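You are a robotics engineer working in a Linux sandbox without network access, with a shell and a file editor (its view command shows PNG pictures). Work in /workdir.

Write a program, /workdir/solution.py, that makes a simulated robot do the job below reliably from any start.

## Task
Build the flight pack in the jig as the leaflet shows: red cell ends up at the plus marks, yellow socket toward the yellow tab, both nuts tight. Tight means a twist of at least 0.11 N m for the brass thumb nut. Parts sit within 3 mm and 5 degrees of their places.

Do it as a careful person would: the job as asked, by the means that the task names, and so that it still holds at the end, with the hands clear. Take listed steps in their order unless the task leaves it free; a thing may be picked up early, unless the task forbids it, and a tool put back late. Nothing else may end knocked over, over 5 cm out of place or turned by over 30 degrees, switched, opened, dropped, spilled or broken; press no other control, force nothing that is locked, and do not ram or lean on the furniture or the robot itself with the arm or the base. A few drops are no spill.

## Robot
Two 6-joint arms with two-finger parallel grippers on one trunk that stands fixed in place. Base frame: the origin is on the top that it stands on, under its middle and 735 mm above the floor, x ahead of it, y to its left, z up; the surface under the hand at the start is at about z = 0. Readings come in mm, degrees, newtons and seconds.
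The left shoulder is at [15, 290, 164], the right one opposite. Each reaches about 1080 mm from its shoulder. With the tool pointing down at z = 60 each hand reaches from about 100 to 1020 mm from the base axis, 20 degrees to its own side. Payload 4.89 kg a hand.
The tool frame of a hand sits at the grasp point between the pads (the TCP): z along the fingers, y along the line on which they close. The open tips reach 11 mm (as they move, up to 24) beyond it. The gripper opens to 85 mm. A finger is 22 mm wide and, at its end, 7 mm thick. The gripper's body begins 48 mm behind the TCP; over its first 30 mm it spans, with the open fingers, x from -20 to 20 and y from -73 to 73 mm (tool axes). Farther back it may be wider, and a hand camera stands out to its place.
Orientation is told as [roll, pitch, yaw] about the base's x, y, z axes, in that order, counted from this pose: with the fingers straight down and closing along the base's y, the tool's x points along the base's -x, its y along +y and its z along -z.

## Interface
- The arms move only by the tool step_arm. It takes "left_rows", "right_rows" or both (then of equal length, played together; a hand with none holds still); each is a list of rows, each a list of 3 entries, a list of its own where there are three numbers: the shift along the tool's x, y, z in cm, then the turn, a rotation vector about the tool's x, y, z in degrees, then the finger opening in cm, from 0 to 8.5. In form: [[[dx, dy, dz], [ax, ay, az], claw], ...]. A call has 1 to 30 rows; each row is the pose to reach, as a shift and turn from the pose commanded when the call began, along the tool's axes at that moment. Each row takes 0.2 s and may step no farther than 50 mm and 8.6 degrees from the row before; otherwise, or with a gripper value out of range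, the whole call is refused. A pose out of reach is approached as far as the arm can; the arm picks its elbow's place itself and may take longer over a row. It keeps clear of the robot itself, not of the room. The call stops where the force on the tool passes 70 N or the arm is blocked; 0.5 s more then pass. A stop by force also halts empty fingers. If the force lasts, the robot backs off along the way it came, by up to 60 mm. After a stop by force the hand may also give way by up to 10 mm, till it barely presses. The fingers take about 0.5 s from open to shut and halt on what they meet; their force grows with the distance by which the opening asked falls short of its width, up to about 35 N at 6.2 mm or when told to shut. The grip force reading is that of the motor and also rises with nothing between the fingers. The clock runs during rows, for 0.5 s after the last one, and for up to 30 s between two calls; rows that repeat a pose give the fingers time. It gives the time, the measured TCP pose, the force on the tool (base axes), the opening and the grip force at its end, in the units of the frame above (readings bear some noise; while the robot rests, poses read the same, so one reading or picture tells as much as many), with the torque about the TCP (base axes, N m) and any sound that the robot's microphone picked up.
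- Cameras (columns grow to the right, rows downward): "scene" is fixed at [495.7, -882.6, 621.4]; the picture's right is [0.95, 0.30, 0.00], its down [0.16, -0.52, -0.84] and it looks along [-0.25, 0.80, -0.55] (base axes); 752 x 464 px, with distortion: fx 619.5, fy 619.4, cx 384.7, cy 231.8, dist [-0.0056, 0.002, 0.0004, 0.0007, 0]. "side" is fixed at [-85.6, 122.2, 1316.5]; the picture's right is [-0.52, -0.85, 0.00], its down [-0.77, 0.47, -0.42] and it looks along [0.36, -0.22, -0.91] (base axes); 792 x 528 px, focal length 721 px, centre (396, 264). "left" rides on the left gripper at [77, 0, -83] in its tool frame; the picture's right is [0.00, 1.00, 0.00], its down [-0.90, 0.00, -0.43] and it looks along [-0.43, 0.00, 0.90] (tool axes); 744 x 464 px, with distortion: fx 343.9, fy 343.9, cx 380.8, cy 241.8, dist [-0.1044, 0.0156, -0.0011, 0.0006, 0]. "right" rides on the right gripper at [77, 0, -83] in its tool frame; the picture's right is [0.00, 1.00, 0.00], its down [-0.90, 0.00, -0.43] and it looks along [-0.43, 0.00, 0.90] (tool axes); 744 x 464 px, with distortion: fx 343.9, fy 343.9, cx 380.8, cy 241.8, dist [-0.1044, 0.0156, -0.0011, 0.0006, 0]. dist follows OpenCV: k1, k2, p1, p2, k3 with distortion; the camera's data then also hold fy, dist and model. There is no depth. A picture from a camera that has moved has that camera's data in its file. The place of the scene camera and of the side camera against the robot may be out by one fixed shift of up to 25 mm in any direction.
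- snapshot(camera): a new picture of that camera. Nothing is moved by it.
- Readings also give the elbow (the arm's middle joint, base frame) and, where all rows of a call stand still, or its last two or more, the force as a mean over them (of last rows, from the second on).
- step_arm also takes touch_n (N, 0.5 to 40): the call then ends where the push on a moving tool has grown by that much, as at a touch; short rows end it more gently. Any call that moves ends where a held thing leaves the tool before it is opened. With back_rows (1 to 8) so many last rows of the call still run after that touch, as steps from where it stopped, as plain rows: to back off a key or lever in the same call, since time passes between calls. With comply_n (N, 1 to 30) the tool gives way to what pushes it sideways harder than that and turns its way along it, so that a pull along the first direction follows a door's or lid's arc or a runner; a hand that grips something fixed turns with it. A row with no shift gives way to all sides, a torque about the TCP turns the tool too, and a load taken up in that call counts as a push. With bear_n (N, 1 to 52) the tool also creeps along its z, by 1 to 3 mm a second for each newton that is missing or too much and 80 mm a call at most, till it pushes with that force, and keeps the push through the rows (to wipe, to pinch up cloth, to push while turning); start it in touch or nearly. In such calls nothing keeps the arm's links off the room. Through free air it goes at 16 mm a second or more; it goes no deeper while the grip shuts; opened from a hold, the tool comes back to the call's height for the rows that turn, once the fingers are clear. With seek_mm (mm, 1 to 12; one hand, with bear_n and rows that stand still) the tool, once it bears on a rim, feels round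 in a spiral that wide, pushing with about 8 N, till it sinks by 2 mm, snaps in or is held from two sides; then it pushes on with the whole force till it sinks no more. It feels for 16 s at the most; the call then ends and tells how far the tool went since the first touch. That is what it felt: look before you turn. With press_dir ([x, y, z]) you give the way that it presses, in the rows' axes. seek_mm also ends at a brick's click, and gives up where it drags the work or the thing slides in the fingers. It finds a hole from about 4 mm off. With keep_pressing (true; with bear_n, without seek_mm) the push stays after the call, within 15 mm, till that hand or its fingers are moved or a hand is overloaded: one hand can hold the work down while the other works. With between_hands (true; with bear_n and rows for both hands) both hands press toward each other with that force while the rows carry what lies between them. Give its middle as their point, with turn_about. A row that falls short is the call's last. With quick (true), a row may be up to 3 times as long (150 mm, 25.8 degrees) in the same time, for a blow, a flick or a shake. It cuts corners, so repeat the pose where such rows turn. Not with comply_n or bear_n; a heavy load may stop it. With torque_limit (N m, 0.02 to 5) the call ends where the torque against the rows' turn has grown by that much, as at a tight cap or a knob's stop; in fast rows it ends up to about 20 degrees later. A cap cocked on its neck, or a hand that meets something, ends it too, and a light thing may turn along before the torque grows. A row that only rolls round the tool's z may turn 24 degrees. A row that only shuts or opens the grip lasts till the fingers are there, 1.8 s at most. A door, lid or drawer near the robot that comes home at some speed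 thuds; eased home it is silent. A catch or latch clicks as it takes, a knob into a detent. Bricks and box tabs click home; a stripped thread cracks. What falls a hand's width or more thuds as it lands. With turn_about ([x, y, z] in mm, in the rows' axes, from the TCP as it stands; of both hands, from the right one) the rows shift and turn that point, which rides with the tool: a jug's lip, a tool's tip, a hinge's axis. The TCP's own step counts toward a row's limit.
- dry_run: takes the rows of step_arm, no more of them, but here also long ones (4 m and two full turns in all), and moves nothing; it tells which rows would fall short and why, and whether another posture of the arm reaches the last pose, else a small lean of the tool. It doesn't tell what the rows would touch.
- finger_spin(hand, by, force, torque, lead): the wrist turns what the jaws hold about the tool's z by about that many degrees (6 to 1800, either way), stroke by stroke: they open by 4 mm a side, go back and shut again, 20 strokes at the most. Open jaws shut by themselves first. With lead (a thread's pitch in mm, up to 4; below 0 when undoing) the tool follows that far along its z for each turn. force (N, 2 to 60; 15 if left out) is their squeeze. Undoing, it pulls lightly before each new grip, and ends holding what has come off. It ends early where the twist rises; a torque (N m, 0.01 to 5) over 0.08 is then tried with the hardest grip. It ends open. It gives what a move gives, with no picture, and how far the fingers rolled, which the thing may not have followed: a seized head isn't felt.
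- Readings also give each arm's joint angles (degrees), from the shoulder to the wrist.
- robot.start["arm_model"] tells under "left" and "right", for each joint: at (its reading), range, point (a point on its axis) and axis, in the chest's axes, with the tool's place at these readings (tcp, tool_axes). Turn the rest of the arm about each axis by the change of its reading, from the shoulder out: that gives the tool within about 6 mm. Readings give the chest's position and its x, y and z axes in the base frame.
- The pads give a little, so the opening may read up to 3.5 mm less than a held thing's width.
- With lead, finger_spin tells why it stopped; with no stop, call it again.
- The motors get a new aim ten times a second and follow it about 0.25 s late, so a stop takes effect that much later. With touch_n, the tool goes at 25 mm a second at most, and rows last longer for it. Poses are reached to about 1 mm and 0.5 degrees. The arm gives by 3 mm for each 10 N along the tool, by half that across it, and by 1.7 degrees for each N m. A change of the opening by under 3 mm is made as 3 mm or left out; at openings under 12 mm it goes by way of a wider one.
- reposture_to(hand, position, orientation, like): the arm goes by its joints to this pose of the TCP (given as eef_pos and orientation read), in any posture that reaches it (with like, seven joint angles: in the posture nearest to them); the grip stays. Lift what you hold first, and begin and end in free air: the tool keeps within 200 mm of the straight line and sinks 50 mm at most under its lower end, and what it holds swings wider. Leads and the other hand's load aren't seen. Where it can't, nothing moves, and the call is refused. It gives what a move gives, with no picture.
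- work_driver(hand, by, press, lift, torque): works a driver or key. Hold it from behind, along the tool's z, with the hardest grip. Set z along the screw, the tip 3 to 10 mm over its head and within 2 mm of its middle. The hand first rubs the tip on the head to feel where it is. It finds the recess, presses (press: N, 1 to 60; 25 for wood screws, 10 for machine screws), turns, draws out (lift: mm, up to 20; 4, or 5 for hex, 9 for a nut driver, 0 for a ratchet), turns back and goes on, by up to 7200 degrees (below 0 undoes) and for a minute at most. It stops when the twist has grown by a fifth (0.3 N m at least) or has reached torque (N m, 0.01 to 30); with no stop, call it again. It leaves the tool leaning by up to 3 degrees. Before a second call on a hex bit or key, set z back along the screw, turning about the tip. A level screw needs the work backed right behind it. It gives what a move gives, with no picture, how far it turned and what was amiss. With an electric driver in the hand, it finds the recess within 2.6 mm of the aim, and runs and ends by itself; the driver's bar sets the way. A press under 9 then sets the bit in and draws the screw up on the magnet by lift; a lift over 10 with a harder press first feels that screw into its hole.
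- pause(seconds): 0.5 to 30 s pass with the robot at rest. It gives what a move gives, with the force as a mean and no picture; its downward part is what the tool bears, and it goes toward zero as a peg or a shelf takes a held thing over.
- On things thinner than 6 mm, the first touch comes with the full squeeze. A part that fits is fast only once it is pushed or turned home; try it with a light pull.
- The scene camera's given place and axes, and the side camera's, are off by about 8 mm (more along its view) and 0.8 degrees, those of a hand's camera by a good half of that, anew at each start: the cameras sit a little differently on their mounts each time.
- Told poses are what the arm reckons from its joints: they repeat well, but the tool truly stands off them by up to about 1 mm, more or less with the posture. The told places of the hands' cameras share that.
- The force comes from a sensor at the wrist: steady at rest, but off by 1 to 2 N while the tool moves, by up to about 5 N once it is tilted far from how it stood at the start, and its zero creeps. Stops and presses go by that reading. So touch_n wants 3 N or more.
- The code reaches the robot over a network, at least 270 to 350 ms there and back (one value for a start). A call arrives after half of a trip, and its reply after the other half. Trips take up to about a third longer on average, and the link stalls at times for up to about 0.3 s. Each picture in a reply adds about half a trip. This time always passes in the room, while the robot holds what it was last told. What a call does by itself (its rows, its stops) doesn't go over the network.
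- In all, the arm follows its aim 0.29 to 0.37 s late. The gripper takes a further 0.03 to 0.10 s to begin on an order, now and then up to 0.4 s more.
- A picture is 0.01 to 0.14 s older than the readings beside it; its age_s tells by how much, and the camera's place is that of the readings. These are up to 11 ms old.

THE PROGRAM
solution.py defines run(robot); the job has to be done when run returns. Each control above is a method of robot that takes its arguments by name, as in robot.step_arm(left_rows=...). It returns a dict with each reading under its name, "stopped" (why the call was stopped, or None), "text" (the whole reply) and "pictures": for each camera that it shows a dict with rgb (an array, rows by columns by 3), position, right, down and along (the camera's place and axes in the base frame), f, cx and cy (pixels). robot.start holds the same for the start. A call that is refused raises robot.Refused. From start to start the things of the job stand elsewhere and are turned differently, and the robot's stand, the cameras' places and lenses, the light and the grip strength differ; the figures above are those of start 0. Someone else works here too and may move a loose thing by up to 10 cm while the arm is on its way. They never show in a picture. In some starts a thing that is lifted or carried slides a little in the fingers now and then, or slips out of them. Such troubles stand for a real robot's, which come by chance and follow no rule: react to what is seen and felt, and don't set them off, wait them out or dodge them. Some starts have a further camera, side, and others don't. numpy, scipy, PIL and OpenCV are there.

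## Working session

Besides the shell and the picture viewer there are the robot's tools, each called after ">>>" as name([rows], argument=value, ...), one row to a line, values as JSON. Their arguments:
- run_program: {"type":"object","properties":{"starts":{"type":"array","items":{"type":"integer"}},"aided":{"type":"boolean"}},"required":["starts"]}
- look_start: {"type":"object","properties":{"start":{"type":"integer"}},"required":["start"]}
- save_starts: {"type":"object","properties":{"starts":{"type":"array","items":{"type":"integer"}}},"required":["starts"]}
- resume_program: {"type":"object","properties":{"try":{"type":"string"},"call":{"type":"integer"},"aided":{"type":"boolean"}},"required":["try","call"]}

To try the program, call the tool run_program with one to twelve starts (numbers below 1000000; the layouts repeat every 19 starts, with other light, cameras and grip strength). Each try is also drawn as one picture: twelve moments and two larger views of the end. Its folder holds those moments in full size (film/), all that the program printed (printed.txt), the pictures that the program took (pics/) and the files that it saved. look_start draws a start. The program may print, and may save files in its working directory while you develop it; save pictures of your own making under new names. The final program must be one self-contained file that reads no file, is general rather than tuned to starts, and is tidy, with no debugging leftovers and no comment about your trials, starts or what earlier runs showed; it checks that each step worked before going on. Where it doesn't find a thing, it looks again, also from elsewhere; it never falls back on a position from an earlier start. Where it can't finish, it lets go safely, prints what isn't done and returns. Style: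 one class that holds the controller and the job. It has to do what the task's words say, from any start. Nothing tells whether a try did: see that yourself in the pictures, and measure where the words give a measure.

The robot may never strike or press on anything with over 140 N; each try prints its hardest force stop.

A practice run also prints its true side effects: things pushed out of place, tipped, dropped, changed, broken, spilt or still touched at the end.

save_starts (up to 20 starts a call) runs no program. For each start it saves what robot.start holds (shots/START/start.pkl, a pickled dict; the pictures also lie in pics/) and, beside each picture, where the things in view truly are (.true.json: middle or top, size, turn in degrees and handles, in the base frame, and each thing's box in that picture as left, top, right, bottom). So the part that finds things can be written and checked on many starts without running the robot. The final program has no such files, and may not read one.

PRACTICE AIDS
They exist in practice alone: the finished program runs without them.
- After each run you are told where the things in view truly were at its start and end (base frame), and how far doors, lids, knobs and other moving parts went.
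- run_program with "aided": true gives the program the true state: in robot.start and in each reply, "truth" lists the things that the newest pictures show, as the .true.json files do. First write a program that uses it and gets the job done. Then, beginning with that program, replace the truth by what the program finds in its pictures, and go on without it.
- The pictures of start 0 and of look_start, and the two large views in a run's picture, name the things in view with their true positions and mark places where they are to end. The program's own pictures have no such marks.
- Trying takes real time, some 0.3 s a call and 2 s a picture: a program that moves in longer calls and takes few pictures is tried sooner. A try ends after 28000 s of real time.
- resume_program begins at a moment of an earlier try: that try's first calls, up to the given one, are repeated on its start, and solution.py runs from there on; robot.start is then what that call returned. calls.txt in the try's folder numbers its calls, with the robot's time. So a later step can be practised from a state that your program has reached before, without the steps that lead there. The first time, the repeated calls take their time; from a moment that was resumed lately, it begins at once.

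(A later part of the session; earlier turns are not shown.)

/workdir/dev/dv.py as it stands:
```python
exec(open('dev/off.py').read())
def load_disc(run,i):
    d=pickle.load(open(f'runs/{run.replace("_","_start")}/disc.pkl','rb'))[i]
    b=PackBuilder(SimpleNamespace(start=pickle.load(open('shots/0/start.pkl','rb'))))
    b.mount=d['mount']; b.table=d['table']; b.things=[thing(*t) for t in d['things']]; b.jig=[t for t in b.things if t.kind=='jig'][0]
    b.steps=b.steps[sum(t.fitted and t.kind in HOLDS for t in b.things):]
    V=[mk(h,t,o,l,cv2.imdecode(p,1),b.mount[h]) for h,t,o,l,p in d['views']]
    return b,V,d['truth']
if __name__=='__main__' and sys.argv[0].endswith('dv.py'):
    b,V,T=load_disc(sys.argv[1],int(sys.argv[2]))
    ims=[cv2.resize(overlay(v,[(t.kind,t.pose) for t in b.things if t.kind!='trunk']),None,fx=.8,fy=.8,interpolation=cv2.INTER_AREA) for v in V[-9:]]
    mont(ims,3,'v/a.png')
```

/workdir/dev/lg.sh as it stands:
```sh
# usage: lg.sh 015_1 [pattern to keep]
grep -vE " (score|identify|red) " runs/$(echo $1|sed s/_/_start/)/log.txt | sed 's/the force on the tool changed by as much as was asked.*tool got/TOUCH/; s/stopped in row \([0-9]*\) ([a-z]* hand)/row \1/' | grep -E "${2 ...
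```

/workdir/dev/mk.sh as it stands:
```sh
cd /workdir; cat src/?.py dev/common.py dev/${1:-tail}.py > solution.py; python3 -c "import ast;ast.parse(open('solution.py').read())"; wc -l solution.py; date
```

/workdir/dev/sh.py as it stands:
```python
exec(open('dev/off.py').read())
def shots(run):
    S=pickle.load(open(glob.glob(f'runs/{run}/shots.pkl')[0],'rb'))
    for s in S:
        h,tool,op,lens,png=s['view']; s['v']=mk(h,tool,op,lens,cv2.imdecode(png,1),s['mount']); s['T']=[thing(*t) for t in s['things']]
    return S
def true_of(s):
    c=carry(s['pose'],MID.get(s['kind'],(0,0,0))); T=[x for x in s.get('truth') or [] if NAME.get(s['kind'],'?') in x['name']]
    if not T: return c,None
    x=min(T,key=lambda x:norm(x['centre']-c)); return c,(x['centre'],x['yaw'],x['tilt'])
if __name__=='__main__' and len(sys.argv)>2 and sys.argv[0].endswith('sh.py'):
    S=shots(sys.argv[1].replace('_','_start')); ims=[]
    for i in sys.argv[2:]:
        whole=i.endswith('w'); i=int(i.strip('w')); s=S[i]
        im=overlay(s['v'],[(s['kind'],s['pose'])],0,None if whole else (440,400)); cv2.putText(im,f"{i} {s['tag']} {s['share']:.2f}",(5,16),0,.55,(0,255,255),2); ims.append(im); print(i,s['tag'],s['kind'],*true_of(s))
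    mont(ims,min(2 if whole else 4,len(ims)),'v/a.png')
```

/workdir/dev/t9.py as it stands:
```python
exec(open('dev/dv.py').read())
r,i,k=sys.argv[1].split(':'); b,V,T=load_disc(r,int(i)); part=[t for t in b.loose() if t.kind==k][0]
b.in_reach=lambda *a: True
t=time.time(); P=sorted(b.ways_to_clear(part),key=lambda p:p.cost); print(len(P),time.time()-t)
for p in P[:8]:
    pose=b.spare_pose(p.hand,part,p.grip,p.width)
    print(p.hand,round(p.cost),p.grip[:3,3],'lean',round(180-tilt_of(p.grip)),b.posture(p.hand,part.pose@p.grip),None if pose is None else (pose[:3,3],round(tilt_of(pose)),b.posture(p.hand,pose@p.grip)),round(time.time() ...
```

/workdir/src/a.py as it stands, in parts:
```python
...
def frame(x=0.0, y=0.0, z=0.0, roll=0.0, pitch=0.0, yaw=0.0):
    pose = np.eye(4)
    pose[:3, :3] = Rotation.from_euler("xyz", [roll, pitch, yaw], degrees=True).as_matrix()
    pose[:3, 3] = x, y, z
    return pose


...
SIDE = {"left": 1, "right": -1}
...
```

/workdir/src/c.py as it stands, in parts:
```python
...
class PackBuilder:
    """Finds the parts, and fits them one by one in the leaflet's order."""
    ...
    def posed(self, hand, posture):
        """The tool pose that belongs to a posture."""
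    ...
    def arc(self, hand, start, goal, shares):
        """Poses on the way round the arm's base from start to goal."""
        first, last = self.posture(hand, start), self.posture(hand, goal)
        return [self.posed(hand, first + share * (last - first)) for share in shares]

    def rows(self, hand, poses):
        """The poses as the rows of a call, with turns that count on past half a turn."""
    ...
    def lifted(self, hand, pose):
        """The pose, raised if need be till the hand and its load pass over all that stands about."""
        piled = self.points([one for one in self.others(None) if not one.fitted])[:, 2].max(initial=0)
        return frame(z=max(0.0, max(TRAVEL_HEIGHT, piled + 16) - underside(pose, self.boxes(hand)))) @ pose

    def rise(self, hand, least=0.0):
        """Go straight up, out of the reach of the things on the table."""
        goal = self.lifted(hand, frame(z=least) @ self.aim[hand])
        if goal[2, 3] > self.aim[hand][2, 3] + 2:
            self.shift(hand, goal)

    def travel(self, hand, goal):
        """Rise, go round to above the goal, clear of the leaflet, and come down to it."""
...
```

>>> run_program(starts=[2,5,6,8,9], aided=true)

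```text
start 2: the program ran to its end; ended at 2100 s after 737 calls; force stops 0; side effects: none; picture: runs/027_start2/film.png
truly, at the start (base frame, mm): black cell carrier middle [253.0, -118.0, 49.0], turned 7.0 degrees; green contact board middle [227.0, -223.0, 8.0], turned 70.0 degrees; orange pack cover middle [548.0, -292.0, 38.0], turned 173.0 degrees; green lithium cell middle [221.0, 408.0, 35.0], turned 132.0 degrees; green lithium cell middle [217.0, 292.0, 40.0], turned -50.0 degrees; green lithium cell middle [276.0, 281.0, 40.0], turned 0.0 degrees; green lithium cell middle [207.0, 241.0, 40.0], turned 50.0 degrees; green lithium cell middle [473.0, 413.0, 35.0], turned -58.0 degrees; green lithium cell middle [267.0, 230.0, 40.0], turned 150.0 degrees; brass thumb nut middle [276.0, 36.0, 9.0], turned 171.0 degrees; brass thumb nut middle [320.0, -49.0, 9.0], turned 70.0 degrees; leaflet middle [609.0, 157.0, 133.0], turned -87.0 degrees
truly, at the end (base frame, mm): black cell carrier middle [380.0, 45.0, 61.0], turned -91.0 degrees; green contact board middle [380.0, 50.0, 95.0], turned -90.0 degrees; orange pack cover middle [380.0, 51.0, 61.0], turned -91.0 degrees; green lithium cell middle [368.0, 27.0, 52.0], turned 136.0 degrees; green lithium cell middle [368.0, 51.0, 52.0], turned -144.0 degrees; green lithium cell middle [391.0, 50.0, 52.0], turned -41.0 degrees; green lithium cell middle [391.0, 27.0, 52.0], turned -12.0 degrees; green lithium cell middle [368.0, 73.0, 52.0], turned -152.0 degrees; green lithium cell middle [392.0, 73.0, 52.0], turned 129.0 degrees; brass thumb nut middle [380.0, 94.0, 108.0], turned 163.0 degrees; brass thumb nut middle [380.0, 7.0, 108.0], turned 45.0 degrees
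While fitting the carrier: the carrier has slipped out of the fingers.
While fitting the red-down cell: the red-down cell has slipped out of the fingers.
While fitting the red-down cell: the red-down cell has slipped out of the fingers.
While fitting the board: the board has slipped out of the fingers.
While fitting the cover: the cover has slipped out of the fingers.
While fitting the cover: no cover is in sight.
While fitting the nut: the nut has slipped out of the fingers.
The pack is built and both nuts are tight.

start 5: the program ran to its end; ended at 4308 s after 8900 calls; force stops 0; side effects: none; picture: runs/027_start5/film.png
truly, at the start (base frame, mm): black cell carrier middle [123.0, -185.0, 49.0], turned -167.0 degrees; green contact board middle [433.0, -153.0, 8.0], turned -17.0 degrees; orange pack cover middle [282.0, -183.0, 38.0], turned -89.0 degrees; green lithium cell middle [254.0, 445.0, 35.0], turned -128.0 degrees; green lithium cell middle [233.0, 299.0, 40.0], turned -38.0 degrees; green lithium cell middle [478.0, 361.0, 35.0], turned 130.0 degrees; green lithium cell middle [235.0, 247.0, 40.0], turned 62.0 degrees; green lithium cell middle [360.0, 359.0, 35.0], turned -48.0 degrees; green lithium cell middle [295.0, 249.0, 40.0], turned 162.0 degrees; brass thumb nut middle [195.0, 107.0, 9.0], turned -155.0 degrees; brass thumb nut middle [315.0, 61.0, 9.0], turned -136.0 degrees; leaflet middle [650.0, 4.0, 133.0], turned -79.0 degrees; blue cell stand middle [263.0, 300.0, 12.0], turned -88.0 degrees
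truly, at the end (base frame, mm): black cell carrier middle [196.0, 30.0, 21.0], turned -122.0 degrees; green contact board middle [433.0, -153.0, 8.0], turned -17.0 degrees; orange pack cover middle [282.0, -183.0, 38.0], turned -89.0 degrees; green lithium cell middle [254.0, 445.0, 35.0], turned -128.0 degrees; green lithium cell middle [233.0, 299.0, 40.0], turned -38.0 degrees; green lithium cell middle [478.0, 361.0, 35.0], turned 130.0 degrees; green lithium cell middle [235.0, 247.0, 40.0], turned 62.0 degrees; green lithium cell middle [360.0, 359.0, 35.0], turned -48.0 degrees; green lithium cell middle [295.0, 249.0, 40.0], turned 162.0 degrees; brass thumb nut middle [241.0, 140.0, 9.0], turned -53.0 degrees; brass thumb nut middle [401.0, 220.0, 9.0], turned -115.0 degrees
While fitting the carrier: the carrier has slipped out of the fingers.
While fitting the carrier: no hand has room to take the carrier to its seat.
While fitting the carrier: no hand has room to take the carrier to its seat.
While fitting the carrier: no hand has room to take the carrier to its seat.
While fitting the carrier: no hand has room to take the carrier to its seat.
While fitting the carrier: no hand has room to take the carrier to its seat.
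While fitting the carrier: no hand has room to take the carrier to its seat.
Stopped because the carrier could not be fitted. Not fitted: carrier, red-up cell, red-up cell, red-up cell, red-down cell, red-down cell, red-down cell, board, cover, nut, nut.

start 6: the program ran to its end; ended at 2324 s after 903 calls; force stops 0; side effects: flight cell1 was dropped, not set down; flight cell0 was dropped, not set down; flight cell5 was dropped, not set down; picture: runs/027_start6/film.png
truly, at the start (base frame, mm): black cell carrier middle [105.0, -144.0, 49.0], turned 103.0 degrees; green contact board middle [271.0, -176.0, 8.0], turned 15.0 degrees; orange pack cover middle [376.0, -217.0, 38.0], turned 91.0 degrees; green lithium cell middle [178.0, 165.0, 35.0], turned 165.0 degrees; green lithium cell middle [306.0, 160.0, 40.0], turned -39.0 degrees; green lithium cell middle [502.0, 142.0, 35.0], turned 54.0 degrees; green lithium cell middle [308.0, 108.0, 40.0], turned 61.0 degrees; green lithium cell middle [542.0, 239.0, 35.0], turned -27.0 degrees; green lithium cell middle [368.0, 109.0, 40.0], turned 161.0 degrees; brass thumb nut middle [261.0, 57.0, 9.0], turned 155.0 degrees; brass thumb nut middle [302.0, 6.0, 9.0], turned -111.0 degrees; leaflet middle [660.0, -158.0, 133.0], turned -75.0 degrees; blue cell stand middle [336.0, 161.0, 12.0], turned -89.0 degrees
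truly, at the end (base frame, mm): black cell carrier middle [380.0, -56.0, 61.0], turned -90.0 degrees; green contact board middle [271.0, -176.0, 8.0], turned 15.0 degrees; orange pack cover middle [376.0, -217.0, 38.0], turned 91.0 degrees; green lithium cell middle [369.0, -74.0, 52.0], turned 42.0 degrees; green lithium cell middle [369.0, -51.0, 52.0], turned -34.0 degrees; green lithium cell middle [369.0, -27.0, 52.0], turned -1.0 degrees; green lithium cell middle [392.0, -27.0, 52.0], turned 55.0 degrees; green lithium cell middle [392.0, -50.0, 52.0], turned -63.0 degrees; green lithium cell middle [553.0, 55.0, 11.0], turned 103.0 degrees; brass thumb nut middle [261.0, 57.0, 9.0], turned 155.0 degrees; brass thumb nut middle [313.0, 5.0, 9.0], turned -96.0 degrees
While fitting the carrier: the carrier has slipped out of the fingers.
While fitting the red-up cell: the red-up cell has slipped out of the fingers.
While fitting the red-up cell: the red-up cell has slipped out of the fingers.
While fitting the red-up cell: the red-up cell has slipped out of the fingers.
While fitting the red-up cell: the red-up cell has slipped out of the fingers.
While fitting the red-up cell: the red-up cell has slipped out of the fingers.
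While fitting the red-up cell: the red-up cell has slipped out of the fingers.
While fitting the red-down cell: the red-down cell has slipped out of the fingers.
While fitting the red-down cell: the red-down cell has slipped out of the fingers.
While fitting the red-down cell: the red-down cell is not where it was seen.
While fitting the red-down cell: the red-down cell is not where it was seen.
While fitting the red-down cell: the red-down cell is not where it was seen.
While fitting the red-down cell: the red-down cell is not where it was seen.
While fitting the red-down cell: the red-down cell is not where it was seen.
While fitting the red-down cell: the red-down cell is not where it was seen.
Stopped because the red-down cell could not be fitted. Not fitted: red-down cell, board, cover, nut, nut.

start 8: the program ran to its end; ended at 1791 s after 961 calls; force stops 0; side effects: none; picture: runs/027_start8/film.png
truly, at the start (base frame, mm): black cell carrier middle [225.0, -266.0, 49.0], turned -98.0 degrees; green contact board middle [439.0, -321.0, 8.0], turned -115.0 degrees; orange pack cover middle [518.0, -476.0, 38.0], turned 61.0 degrees; green lithium cell middle [443.0, 192.0, 35.0], turned 155.0 degrees; green lithium cell middle [340.0, 85.0, 40.0], turned -40.0 degrees; green lithium cell middle [506.0, -44.0, 35.0], turned 26.0 degrees; green lithium cell middle [340.0, 33.0, 40.0], turned 60.0 degrees; green lithium cell middle [481.0, 16.0, 35.0], turned -167.0 degrees; green lithium cell middle [400.0, 33.0, 40.0], turned 160.0 degrees; brass thumb nut middle [262.0, -136.0, 9.0], turned 91.0 degrees; brass thumb nut middle [286.0, -97.0, 9.0], turned -91.0 degrees; leaflet middle [718.0, -89.0, 133.0], turned -90.0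 degrees; blue cell stand middle [370.0, 85.0, 12.0], turned -90.0 degrees
truly, at the end (base frame, mm): black cell carrier middle [380.0, -156.0, 61.0], turned -90.0 degrees; green contact board middle [439.0, -321.0, 8.0], turned -115.0 degrees; orange pack cover middle [518.0, -476.0, 38.0], turned 61.0 degrees; green lithium cell middle [368.0, -128.0, 52.0], turned 101.0 degrees; green lithium cell middle [392.0, -128.0, 52.0], turned -57.0 degrees; green lithium cell middle [392.0, -150.0, 52.0], turned 45.0 degrees; green lithium cell middle [369.0, -150.0, 52.0], turned -5.0 degrees; green lithium cell middle [369.0, -174.0, 52.0], turned -126.0 degrees; green lithium cell middle [139.0, -383.0, 10.0], turned 36.0 degrees; brass thumb nut middle [255.0, -136.0, 9.0], turned 97.0 degrees; brass thumb nut middle [286.0, -97.0, 9.0], turned -91.0 degrees
While fitting the carrier: the carrier has slipped out of the fingers.
While fitting the red-up cell: the red-up cell has slipped out of the fingers.
While fitting the red-down cell: the red-down cell has slipped out of the fingers.
While fitting the red-down cell: the red-down cell has slipped out of the fingers.
While fitting the red-down cell: the red-down cell does not show in its seat.
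While fitting the red-down cell: no hand has room to take the red-down cell to its seat.
While fitting the red-down cell: no hand has room to take the red-down cell to its seat.
While fitting the red-down cell: no hand has room to take the red-down cell to its seat.
While fitting the red-down cell: no hand has room to take the red-down cell to its seat.
While fitting the red-down cell: no hand has room to take the red-down cell to its seat.
While fitting the red-down cell: no hand has room to take the red-down cell to its seat.
While fitting the red-down cell: no hand has room to take the red-down cell to its seat.
Stopped because the red-down cell could not be fitted. Not fitted: red-down cell, board, cover, nut, nut.

start 9: the program ran to its end; ended at 2286 s after 4005 calls; force stops 0; side effects: none; picture: runs/027_start9/film.png
truly, at the start (base frame, mm): black cell carrier middle [211.0, -86.0, 49.0], turned 125.0 degrees; green contact board middle [382.0, -198.0, 8.0], turned 139.0 degrees; orange pack cover middle [434.0, -356.0, 38.0], turned -33.0 degrees; green lithium cell middle [223.0, 271.0, 40.0], turned 111.0 degrees; green lithium cell middle [164.0, 226.0, 40.0], turned -77.0 degrees; green lithium cell middle [302.0, 221.0, 35.0], turned -76.0 degrees; green lithium cell middle [133.0, 184.0, 40.0], turned 23.0 degrees; green lithium cell middle [282.0, 345.0, 35.0], turned -5.0 degrees; green lithium cell middle [181.0, 148.0, 40.0], turned 123.0 degrees; brass thumb nut middle [146.0, 11.0, 9.0], turned 113.0 degrees; brass thumb nut middle [216.0, 67.0, 9.0], turned -166.0 degrees; leaflet middle [639.0, 6.0, 133.0], turned -89.0 degrees
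truly, at the end (base frame, mm): black cell carrier middle [460.0, 8.0, 21.0], turned -73.0 degrees; green contact board middle [382.0, -198.0, 8.0], turned 139.0 degrees; orange pack cover middle [434.0, -356.0, 38.0], turned -33.0 degrees; green lithium cell middle [223.0, 271.0, 40.0], turned 111.0 degrees; green lithium cell middle [164.0, 226.0, 40.0], turned -77.0 degrees; green lithium cell middle [302.0, 221.0, 35.0], turned -76.0 degrees; green lithium cell middle [133.0, 184.0, 40.0], turned 23.0 degrees; green lithium cell middle [282.0, 345.0, 35.0], turned -5.0 degrees; green lithium cell middle [181.0, 148.0, 40.0], turned 123.0 degrees; brass thumb nut middle [146.0, 11.0, 9.0], turned 113.0 degrees; brass thumb nut middle [216.0, 67.0, 9.0], turned -166.0 degrees
While fitting the carrier: the carrier has slipped out of the fingers.
While fitting the carrier: no hand has room to take the carrier to its seat.
While fitting the carrier: no hand has room to take the carrier to its seat.
While fitting the carrier: no hand has room to take the carrier to its seat.
While fitting the carrier: no hand has room to take the carrier to its seat.
While fitting the carrier: no hand has room to take the carrier to its seat.
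While fitting the carrier: no hand has room to take the carrier to its seat.
Stopped because the carrier could not be fitted. Not fitted: carrier, red-up cell, red-up cell, red-up cell, red-down cell, red-down cell, red-down cell, board, cover, nut, nut.
```

```bash
cd /workdir; sh dev/lg.sh 027_5 "plan|aside|DROP|discovered" 170 | head -9; sh dev/lg.sh 027_9 "plan|aside|DROP|discovered" 170 | head -5; python3 dev/t9.py 027_5:1:carrier; python3 dev/t9.py 027_9:1:carrier; ls runs/027_start9
```

```text
51 98s discovered 0 carrier(128,-184,-167) cover(282,-183,-89) board(433,-153,-17) plus(254,445,-48) plus(478,361,-145) plus(360,359,-57) minus(235,248,-7) minus(295,250,
54 133s plan carrier right [ 128.41 -183.63    0.  ] tilt 0 lean 0 at [ 0.   0.  34.3] open 65.0 cost 22.61 1
64 159s DROP carrier [349.3  21.8 160.3]
101 232s discovered 1 carrier(240,9,-122,z29,tilt100) cover(282,-183,-89) board(433,-153,-17) plus(255,445,-87) plus(360,359,-105) plus(478,361,-123) minus(235,247,35) mi
758 269s plan nut left [195.17 107.08  -0.  ] tilt 0 lean 0 at [ 0.    0.   25.01] open 33.0 cost 17.52 1
767 532s aside [240.   139.96   0.  ] 0.0 tool tilt 0.0
1430 556s plan nut left [315.1   60.71   0.  ] tilt 0 lean 0 at [ 0.    0.   39.01] open 33.0 cost 33.39 1
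1439 826s aside [399.96 220.     0.  ] 0.0 tool tilt 0.0
2133 1149s discovered 2 carrier(240,9,-122,z29,tilt100) cover(282,-183,-89) board(433,-153,-17) plus(360,359,-103) minus(233,299,78) plus(254,445,-68) plus(478,361,-110) 
51 99s discovered 0 carrier(214,-90,126) cover(433,-355,-33) board(382,-198,139) minus(164,225,170) plus(222,271,5) plus(282,345,-119) plus(301,221,-139) minus(181,148,97
54 135s plan carrier right [213.7  -90.17   0.  ] tilt 0 lean 0 at [ 0.   0.  34.3] open 65.0 cost 23.27 1
64 164s DROP carrier [327.5  -0.3 160.3]
97 228s discovered 1 carrier(413,-0,-73,z29,tilt100) cover(434,-355,-33) board(382,-198,139) minus(181,148,157) minus(164,225,-162) plus(222,271,-117) plus(302,221,-111) 
754 577s discovered 2 carrier(413,-0,-73,z29,tilt100) cover(433,-355,-33) board(382,-199,139) minus(181,148,120) plus(302,221,-93) minus(133,184,-163) plus(222,271,-81) m
128 0.7105541229248047
right 99 [-43.6   13.72  59.92] lean 60 [ 75.6  580.67  32.1   14.   -37.86  67.89] (array([200.67, -18.88,   0.  ]), 0, array([ 27.37, 483.43,  59.92,  43.04,  46.83, 142.01])) 1
right 100 [-43.6   13.72  59.92] lean 60 [  75.6   580.67   32.1    14.    -37.86 -112.11] (array([198.88, -19.33,   0.  ]), 0, array([ 59.7 , 651.57,  59.92,  60.  ,  -0.26,   0.15])) 1
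right 104 [-43.6   13.72  59.92] lean 60 [ 75.6  580.67  32.1   14.   -37.86  67.89] (array([200.67, -18.88,   0.  ]), 0, array([ 27.37, 483.43,  59.92,  43.04,  46.83, 142.01])) 1
right 105 [-43.6   13.72  59.92] lean 60 [  75.6   580.67   32.1    14.    -37.86 -112.11] (array([198.88, -19.33,   0.  ]), 0, array([ 59.7 , 651.57,  59.92,  60.  ,  -0.26,   0.15])) 1
right 109 [-43.6   18.05  62.42] lean 60 [ 75.91 582.28  35.93  14.23 -37.79  67.51] (array([200.67, -18.88,   0.  ]), 0, array([ 26.92, 484.74,  62.42,  43.39,  46.53, 142.49])) 1
right 110 [-43.6   18.05  62.42] lean 60 [  75.91  582.28   35.93   14.23  -37.79 -112.49] (array([198.88, -19.33,   0.  ]), 0, array([ 59.7 , 655.82,  62.42,  60.  ,  -0.26,   0.15])) 1
right 114 [-43.6   18.05  62.42] lean 60 [ 75.91 582.28  35.93  14.23 -37.79  67.51] (array([200.67, -18.88,   0.  ]), 0, array([ 26.92, 484.74,  62.42,  43.39,  46.53, 142.49])) 1
right 115 [-43.6   18.05  62.42] lean 60 [  75.91  582.28   35.93   14.23  -37.79 -112.49] (array([198.88, -19.33,   0.  ]), 0, array([ 59.7 , 655.82,  62.42,  60.  ,  -0.26,   0.15])) 1
132 0.9720849990844727
right 162 [ 43.6 -15.3  47.9] lean 105 [ 31.16 550.95  35.75  -4.84  -1.24 -14.33] None 2
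left 162 [-43.6 -15.3  47.9] lean 105 [-31.12 522.02  35.75  -3.36   3.71  47.79] None 4
right 162 [-43.6 -15.3  47.9] lean 105 [ 39.64 596.52  35.75  -4.61  -1.94 -22.78] None 5
left 163 [ 43.6 -15.3  47.9] lean 105 [-36.9  600.4   35.75  -2.97   4.03  53.57] None 6
left 163 [-43.6 -15.3  47.9] lean 105 [ -31.12  522.02   35.75   -3.36    3.71 -132.21] None 8
left 164 [ 43.6 -15.3  47.9] lean 105 [ -36.9   600.4    35.75   -2.97    4.03 -126.43] None 10
right 164 [ 43.6 -15.3  47.9] lean 105 [ 31.16 550.95  35.75  -4.84  -1.24 165.67] None 11
right 164 [-43.6 -15.3  47.9] lean 105 [ 39.64 596.52  35.75  -4.61  -1.94 157.22] None 12
calls.txt
disc.pkl
film
film.png
log.txt
pics
printed.txt
shots.pkl
solution.py
```

```bash
cd /workdir && sh dev/lg.sh 027_6 "plan|aside|DROP|discovered|sight|MISHAP|left the" 170 | sed "s/\['persist.*//; s/cover(.*board([-0-9,]*)//" | awk '/== plus|plan plus/{f=1} f' | grep -v "sight.* 0\.[6-9]" | head -64
```

```text
124 318s plan plus left [177.27 165.57  -0.  ] tilt 0 lean 0 at [ 0.   0.  79.9] open 37.0 cost 18.72 1
132 336s reply left row 2: the held thing left the tool; the commanded pose is now the measured one [177.7 164.8  96. ] 0.0
132 336s MISHAP RuntimeError: the red-up cell has slipped out of the fingers 
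165 396s discovered 2  plus(502,142,-101) plus(182,170,-1) plus(542,239,-122) minus(367,110,95) minus(308,108,55) minus(307,160,74) n
168 427s plan plus left [182.12 169.68   0.  ] tilt 0 lean 0 at [ 0.   0.  79.9] open 37.0 cost 18.69 1
178 450s DROP plus [331.6  21.9 206. ]
179 452s MISHAP RuntimeError: the red-up cell has slipped out of the fingers 
206 497s discovered 3  plus(503,142,-125) plus(542,239,-128) minus(368,110,76) minus(308,108,-20) minus(306,160,-10) minus(369,58,179
209 532s plan plus left [542.  238.9   0. ] tilt 0 lean 0 at [ 0.   0.  79.9] open 37.0 cost 20.98 1
231 574s plan plus left [502.62 142.09   0.  ] tilt 0 lean 0 at [ 0.   0.  79.9] open 37.0 cost 31.37 1
253 613s plan plus left [298.69  59.04  10.71] tilt 0 lean 90 at [-8.2  0.  35. ] open 78.0 cost 172.28 1
262 638s aside [163.84 -40.04  10.71] 90.0 tool tilt 0.22
271 666s plan plus right [163.84 -40.04  10.71] tilt 30 lean 60 at [-18.1    0.    52.45] open 37.0 cost 95.96 1
280 687s aside [179.99 -39.91   0.  ] 0.0 tool tilt 59.8
289 710s plan plus right [179.99 -39.91   0.  ] tilt 0 lean 0 at [ 0.   0.  79.9] open 37.0 cost 24.49 1
299 736s DROP plus [368.  -74.  205.7]
300 738s MISHAP RuntimeError: the red-up cell has slipped out of the fingers 
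328 791s discovered 4  minus(368,110,135) minus(306,161,-5) minus(308,109,0) minus(223,-38,167,z11,tilt90) nut(302,6,23) nut(260,57,-
330 791s plan plus right [154.97 -22.12  10.71] tilt 30 lean 60 at [-18.1    0.    52.45] open 37.0 cost 95.94 1
339 838s aside [179.99 -19.91   0.  ] 0.0 tool tilt 60.1
348 861s plan plus right [179.99 -19.91   0.  ] tilt 0 lean 0 at [ 0.   0.  79.9] open 37.0 cost 24.65 1
358 884s reply right heard: thud | row 7: the held thing left the tool; the commanded pose is now the measured one [314.3 -48.5 206.4] 0.0
358 884s MISHAP RuntimeError: the red-up cell has slipped out of the fingers 
386 938s discovered 5  minus(367,110,109) minus(307,109,0) minus(306,161,8) minus(159,55,-40,z11,tilt90) nut(260,57,-66) nut(301,6,-6
388 938s plan plus right [212.78   9.79  10.71] tilt 45 lean 45 at [-14.78   0.    28.78] open 37.0 cost 102.08 1
397 988s aside [199.99   0.09   0.  ] 0.0 tool tilt 45.0
399 994s reply right heard: thud | row 7: the held thing left the tool; the commanded pose is now the measured one [193.1 -22.8 180.7] 0.0
399 994s MISHAP RuntimeError: the red-up cell has slipped out of the fingers 
435 1068s discovered 6  minus(368,110,129) minus(306,161,2) minus(308,108,20) minus(145,29,-43,z11,tilt90) nut(260,58,-137) nut(301,6
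438 1104s plan plus left [196.28 -18.69  10.71] tilt 0 lean 90 at [-15.9   0.   42. ] open 37.0 cost 159.49 1
447 1126s aside [198.05  11.34  10.71] 90.0 tool tilt 0.1
456 1157s plan plus right [198.05  11.34  10.71] tilt 30 lean 60 at [-18.1    0.    66.45] open 37.0 cost 93.2 1
465 1178s aside [199.99   0.09   0.  ] 0.0 tool tilt 60.1
467 1188s reply right heard: thud | row 26: the held thing left the tool; the commanded pose is now the measured one [204.3 -17.1 200.6] 0.0
467 1188s MISHAP RuntimeError: the red-up cell has slipped out of the fingers 
495 1243s discovered 7  minus(367,110,140) minus(306,161,-16) minus(308,109,36) minus(289,14,-177,z11,tilt90) nut(260,58,-138) nut(31
502 1278s plan plus left [218.78   9.89  10.71] tilt 30 lean 60 at [-18.1    0.    24.45] open 37.0 cost 98.23 1
516 1306s aside [179.99  80.09   0.  ] 0.0 tool tilt 59.8
524 1329s plan plus left [179.99  80.09   0.  ] tilt 0 lean 0 at [ 0.   0.  79.9] open 37.0 cost 25.55 1
546 1370s plan minus left [306.05 160.72   4.  ] tilt 0 lean 0 at [ 0.   0.  83.9] open 37.0 cost 27.04 1
556 1396s DROP minus [375.1  34.6 208. ]
557 1398s MISHAP RuntimeError: the red-down cell has slipped out of the fingers 
590 1457s discovered 8  minus(308,108,26) minus(351,90,127) minus(367,110,-167) nut(313,5,12) nut(260,58,6)
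593 1492s plan minus left [307.53 108.3    4.  ] tilt 0 lean 0 at [ 0.   0.  83.9] open 37.0 cost 27.37 1
616 1540s plan minus right [350.64  90.28   4.  ] tilt 12 lean 12 at [-0.96  3.59 85.66] open 37.0 cost 28.25 1
639 1588s plan minus left [367.4  109.84   4.  ] tilt 0 lean 0 at [ 0.   0.  83.9] open 37.0 cost 28.62 1
649 1610s DROP minus [391.8 -67.6 209.7]
650 1612s MISHAP RuntimeError: the red-down cell has slipped out of the fingers 
677 1656s discovered 9  minus(519,47,13,z11,tilt90) nut(260,58,-57) nut(312,5,-25)
680 1691s plan minus left [518.74  47.09  10.71] tilt 15 lean 90 at [-7.92  2.12 35.  ] open 85 cost 171.44 1
684 1705s sight minus #90 0.37 [ 0.51 -0.79 -0.    0.   -0.    0.07]
686 1709s sight minus #91 0.27 [ 0.44 -0.14 -0.   -0.    0.    0.03]
686 1709s MISHAP RuntimeError: the red-down cell is not where it was seen 
720 1777s discovered 10  plus(587,63,-167,z11,tilt90) nut(312,5,-40) nut(260,57,-18)
723 1811s plan minus left [518.71  47.23  10.71] tilt 15 lean 90 at [-7.92  2.12 35.  ] open 85 cost 171.88 1
727 1825s sight minus #93 0.4 [ 0.39 -0.56 -0.    0.   -0.    0.1 ]
729 1829s sight minus #94 0.29 [ 0.11  0.11 -0.   -0.    0.    0.02]
729 1829s MISHAP RuntimeError: the red-down cell is not where it was seen 
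763 1897s discovered 11  minus(519,48,13,z11,tilt90) nut(260,57,19) nut(313,5,-27)
766 1931s plan minus left [518.59  47.55  10.71] tilt 15 lean 90 at [-7.92  2.12 35.  ] open 85 cost 171.64 1
768 1938s sight minus #95 0.58 [ 0.48  0.14  0.    0.   -0.   -0.59]
772 1949s sight minus #97 0.26 [ 0.23 -0.09 -0.   -0.    0.   -0.01]
772 1949s MISHAP RuntimeError: the red-down cell is not where it was seen 
806 2018s discovered 12  minus(519,48,13,z11,tilt90) nut(312,5,-80) nut(260,58,-173)
```

```bash
cd /workdir && python3 dev/sh.py 027_6 90 91 93 94 95 97 2>&1 | tail -2; cat > dev/probe.py <<'E'
def run(robot):
    b=PackBuilder(robot); out=[]; rng=np.random.default_rng(0)
    for hand in SIDE: b.rise(hand,60); b.travel(hand,b.posed(hand,(SIDE[hand]*20,300,620,0,0,0)))
    def probe(hand,p):
        goal=b.posed(hand,p); start,above=b.lifted(hand,b.aim[hand]),frame(z=126)@goal
        way=b.arc(hand,start,above,np.linspace(0,1,12))+[goal]
        try: t=robot.dry_run(**b.rows(hand,way))['text']
        except robot.Refused as e: t='REFUSED '+str(e)
        out.append((hand,np.array(p),t))
    for p in [(75.6,580.67,32.1,14,-37.86,67.89),(75.6,580.67,32.1,14,-37.86,-112.11),(27.37,483.43,59.92,43.04,46.83,142.01),(59.7,651.57,59.92,60,0,0)]: probe('right',p)
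    for i in range(1800):
        hand='right' if i%2 else 'left'; tilt=rng.uniform(25,62); az=rng.uniform(0,360)
        R=Rotation.from_rotvec(tilt*np.array([np.cos(np.radians(az)),np.sin(np.radians(az)),0]),degrees=True).as_euler('YXZ',degrees=True)
        probe(hand,(-SIDE[hand]*rng.uniform(0,85),rng.uniform(200,900),rng.uniform(20,70),R[0],R[1],rng.uniform(-165,165)))
    pickle.dump(out,open('probe.pkl','wb'))
E
sh dev/mk.sh probe
```

```text
95 sight minus [553.28  55.07  10.71] ([553.0, 55.0, 11.0], 103.0, 90)
97 sight minus [554.11  54.57  10.71] ([553.0, 55.0, 11.0], 103.0, 90)
1616 solution.py
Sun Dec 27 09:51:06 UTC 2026
```

>>> run_program(starts=[5], aided=true)

```text
start 5: the program ran to its end; ended at 563 s after 1808 calls; force stops 0; side effects: none; picture: runs/028_start5/film.png
truly, at the start (base frame, mm): black cell carrier middle [123.0, -185.0, 49.0], turned -167.0 degrees; green contact board middle [433.0, -153.0, 8.0], turned -17.0 degrees; orange pack cover middle [282.0, -183.0, 38.0], turned -89.0 degrees; green lithium cell middle [254.0, 445.0, 35.0], turned -128.0 degrees; green lithium cell middle [233.0, 299.0, 40.0], turned -38.0 degrees; green lithium cell middle [478.0, 361.0, 35.0], turned 130.0 degrees; green lithium cell middle [235.0, 247.0, 40.0], turned 62.0 degrees; green lithium cell middle [360.0, 359.0, 35.0], turned -48.0 degrees; green lithium cell middle [295.0, 249.0, 40.0], turned 162.0 degrees; brass thumb nut middle [195.0, 107.0, 9.0], turned -155.0 degrees; brass thumb nut middle [315.0, 61.0, 9.0], turned -136.0 degrees; leaflet middle [650.0, 4.0, 133.0], turned -79.0 degrees; blue cell stand middle [263.0, 300.0, 12.0], turned -88.0 degrees
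truly, at the end (base frame, mm): black cell carrier middle [123.0, -185.0, 49.0], turned -167.0 degrees; green contact board middle [433.0, -153.0, 8.0], turned -17.0 degrees; orange pack cover middle [282.0, -183.0, 38.0], turned -89.0 degrees; green lithium cell middle [254.0, 445.0, 35.0], turned -128.0 degrees; green lithium cell middle [233.0, 299.0, 40.0], turned -38.0 degrees; green lithium cell middle [478.0, 361.0, 35.0], turned 130.0 degrees; green lithium cell middle [235.0, 247.0, 40.0], turned 62.0 degrees; green lithium cell middle [360.0, 359.0, 35.0], turned -48.0 degrees; green lithium cell middle [295.0, 249.0, 40.0], turned 162.0 degrees; brass thumb nut middle [195.0, 107.0, 9.0], turned -155.0 degrees; brass thumb nut middle [315.0, 61.0, 9.0], turned -136.0 degrees
```

View /workdir/v/a.png

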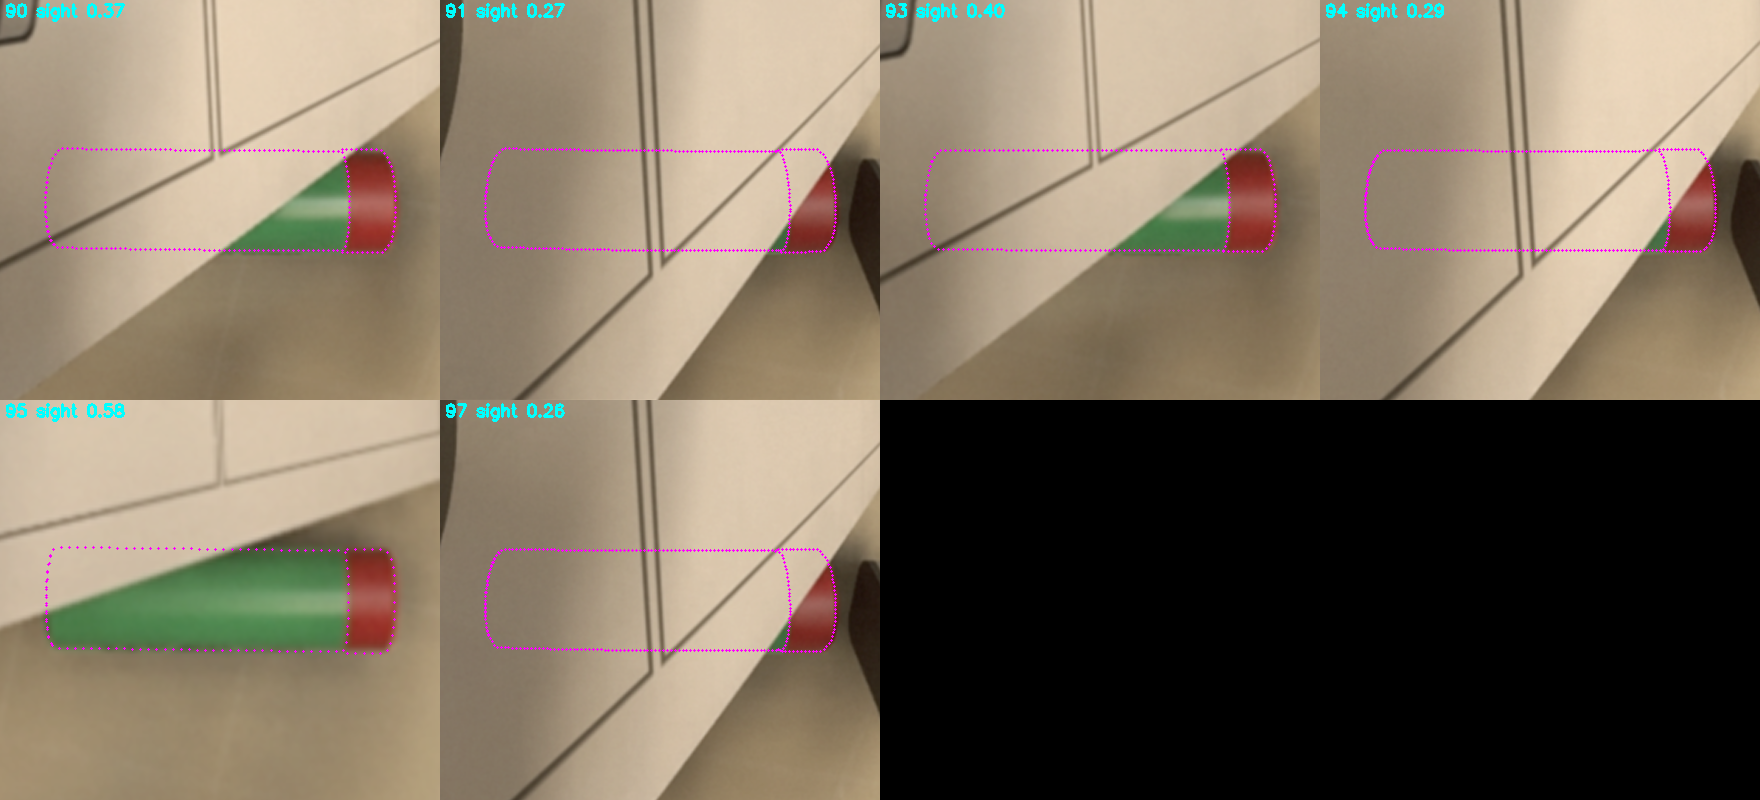

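```bash
cd /workdir && ls && wc -l src/*.py dev/*.py && ls runs | tail -12
```

```text
dev
pics
runs
shots
solution.py
src
start0
v
   275 src/a.py
   321 src/b.py
   335 src/c.py
   156 src/d.py
   483 src/e.py
    36 dev/base.py
    28 dev/chaos.py
    31 dev/common.py
    12 dev/crop.py
    12 dev/dv.py
     9 dev/ed.py
    37 dev/m1.py
    46 dev/m2.py
    14 dev/m3.py
    27 dev/m4.py
    83 dev/meas.py
    32 dev/off.py
    15 dev/probe.py
     7 dev/raw.py
    16 dev/sh.py
     6 dev/show.py
    11 dev/st.py
    18 dev/t1.py
    10 dev/t10.py
    26 dev/t11.py
    12 dev/t2.py
    10 dev/t3.py
    17 dev/t4.py
     5 dev/t5.py
    17 dev/t6.py
     9 dev/t7.py
    17 dev/t8.py
     7 dev/t9.py
     5 dev/tail.py
    10 dev/tail0.py
    24 dev/x1.py
    13 dev/x2.py
    15 dev/x3.py
  2207 total
024_start4
025_start0
026_start2
026_start5
026_start6
026_start7
027_start2
027_start5
027_start6
027_start8
027_start9
028_start5
```

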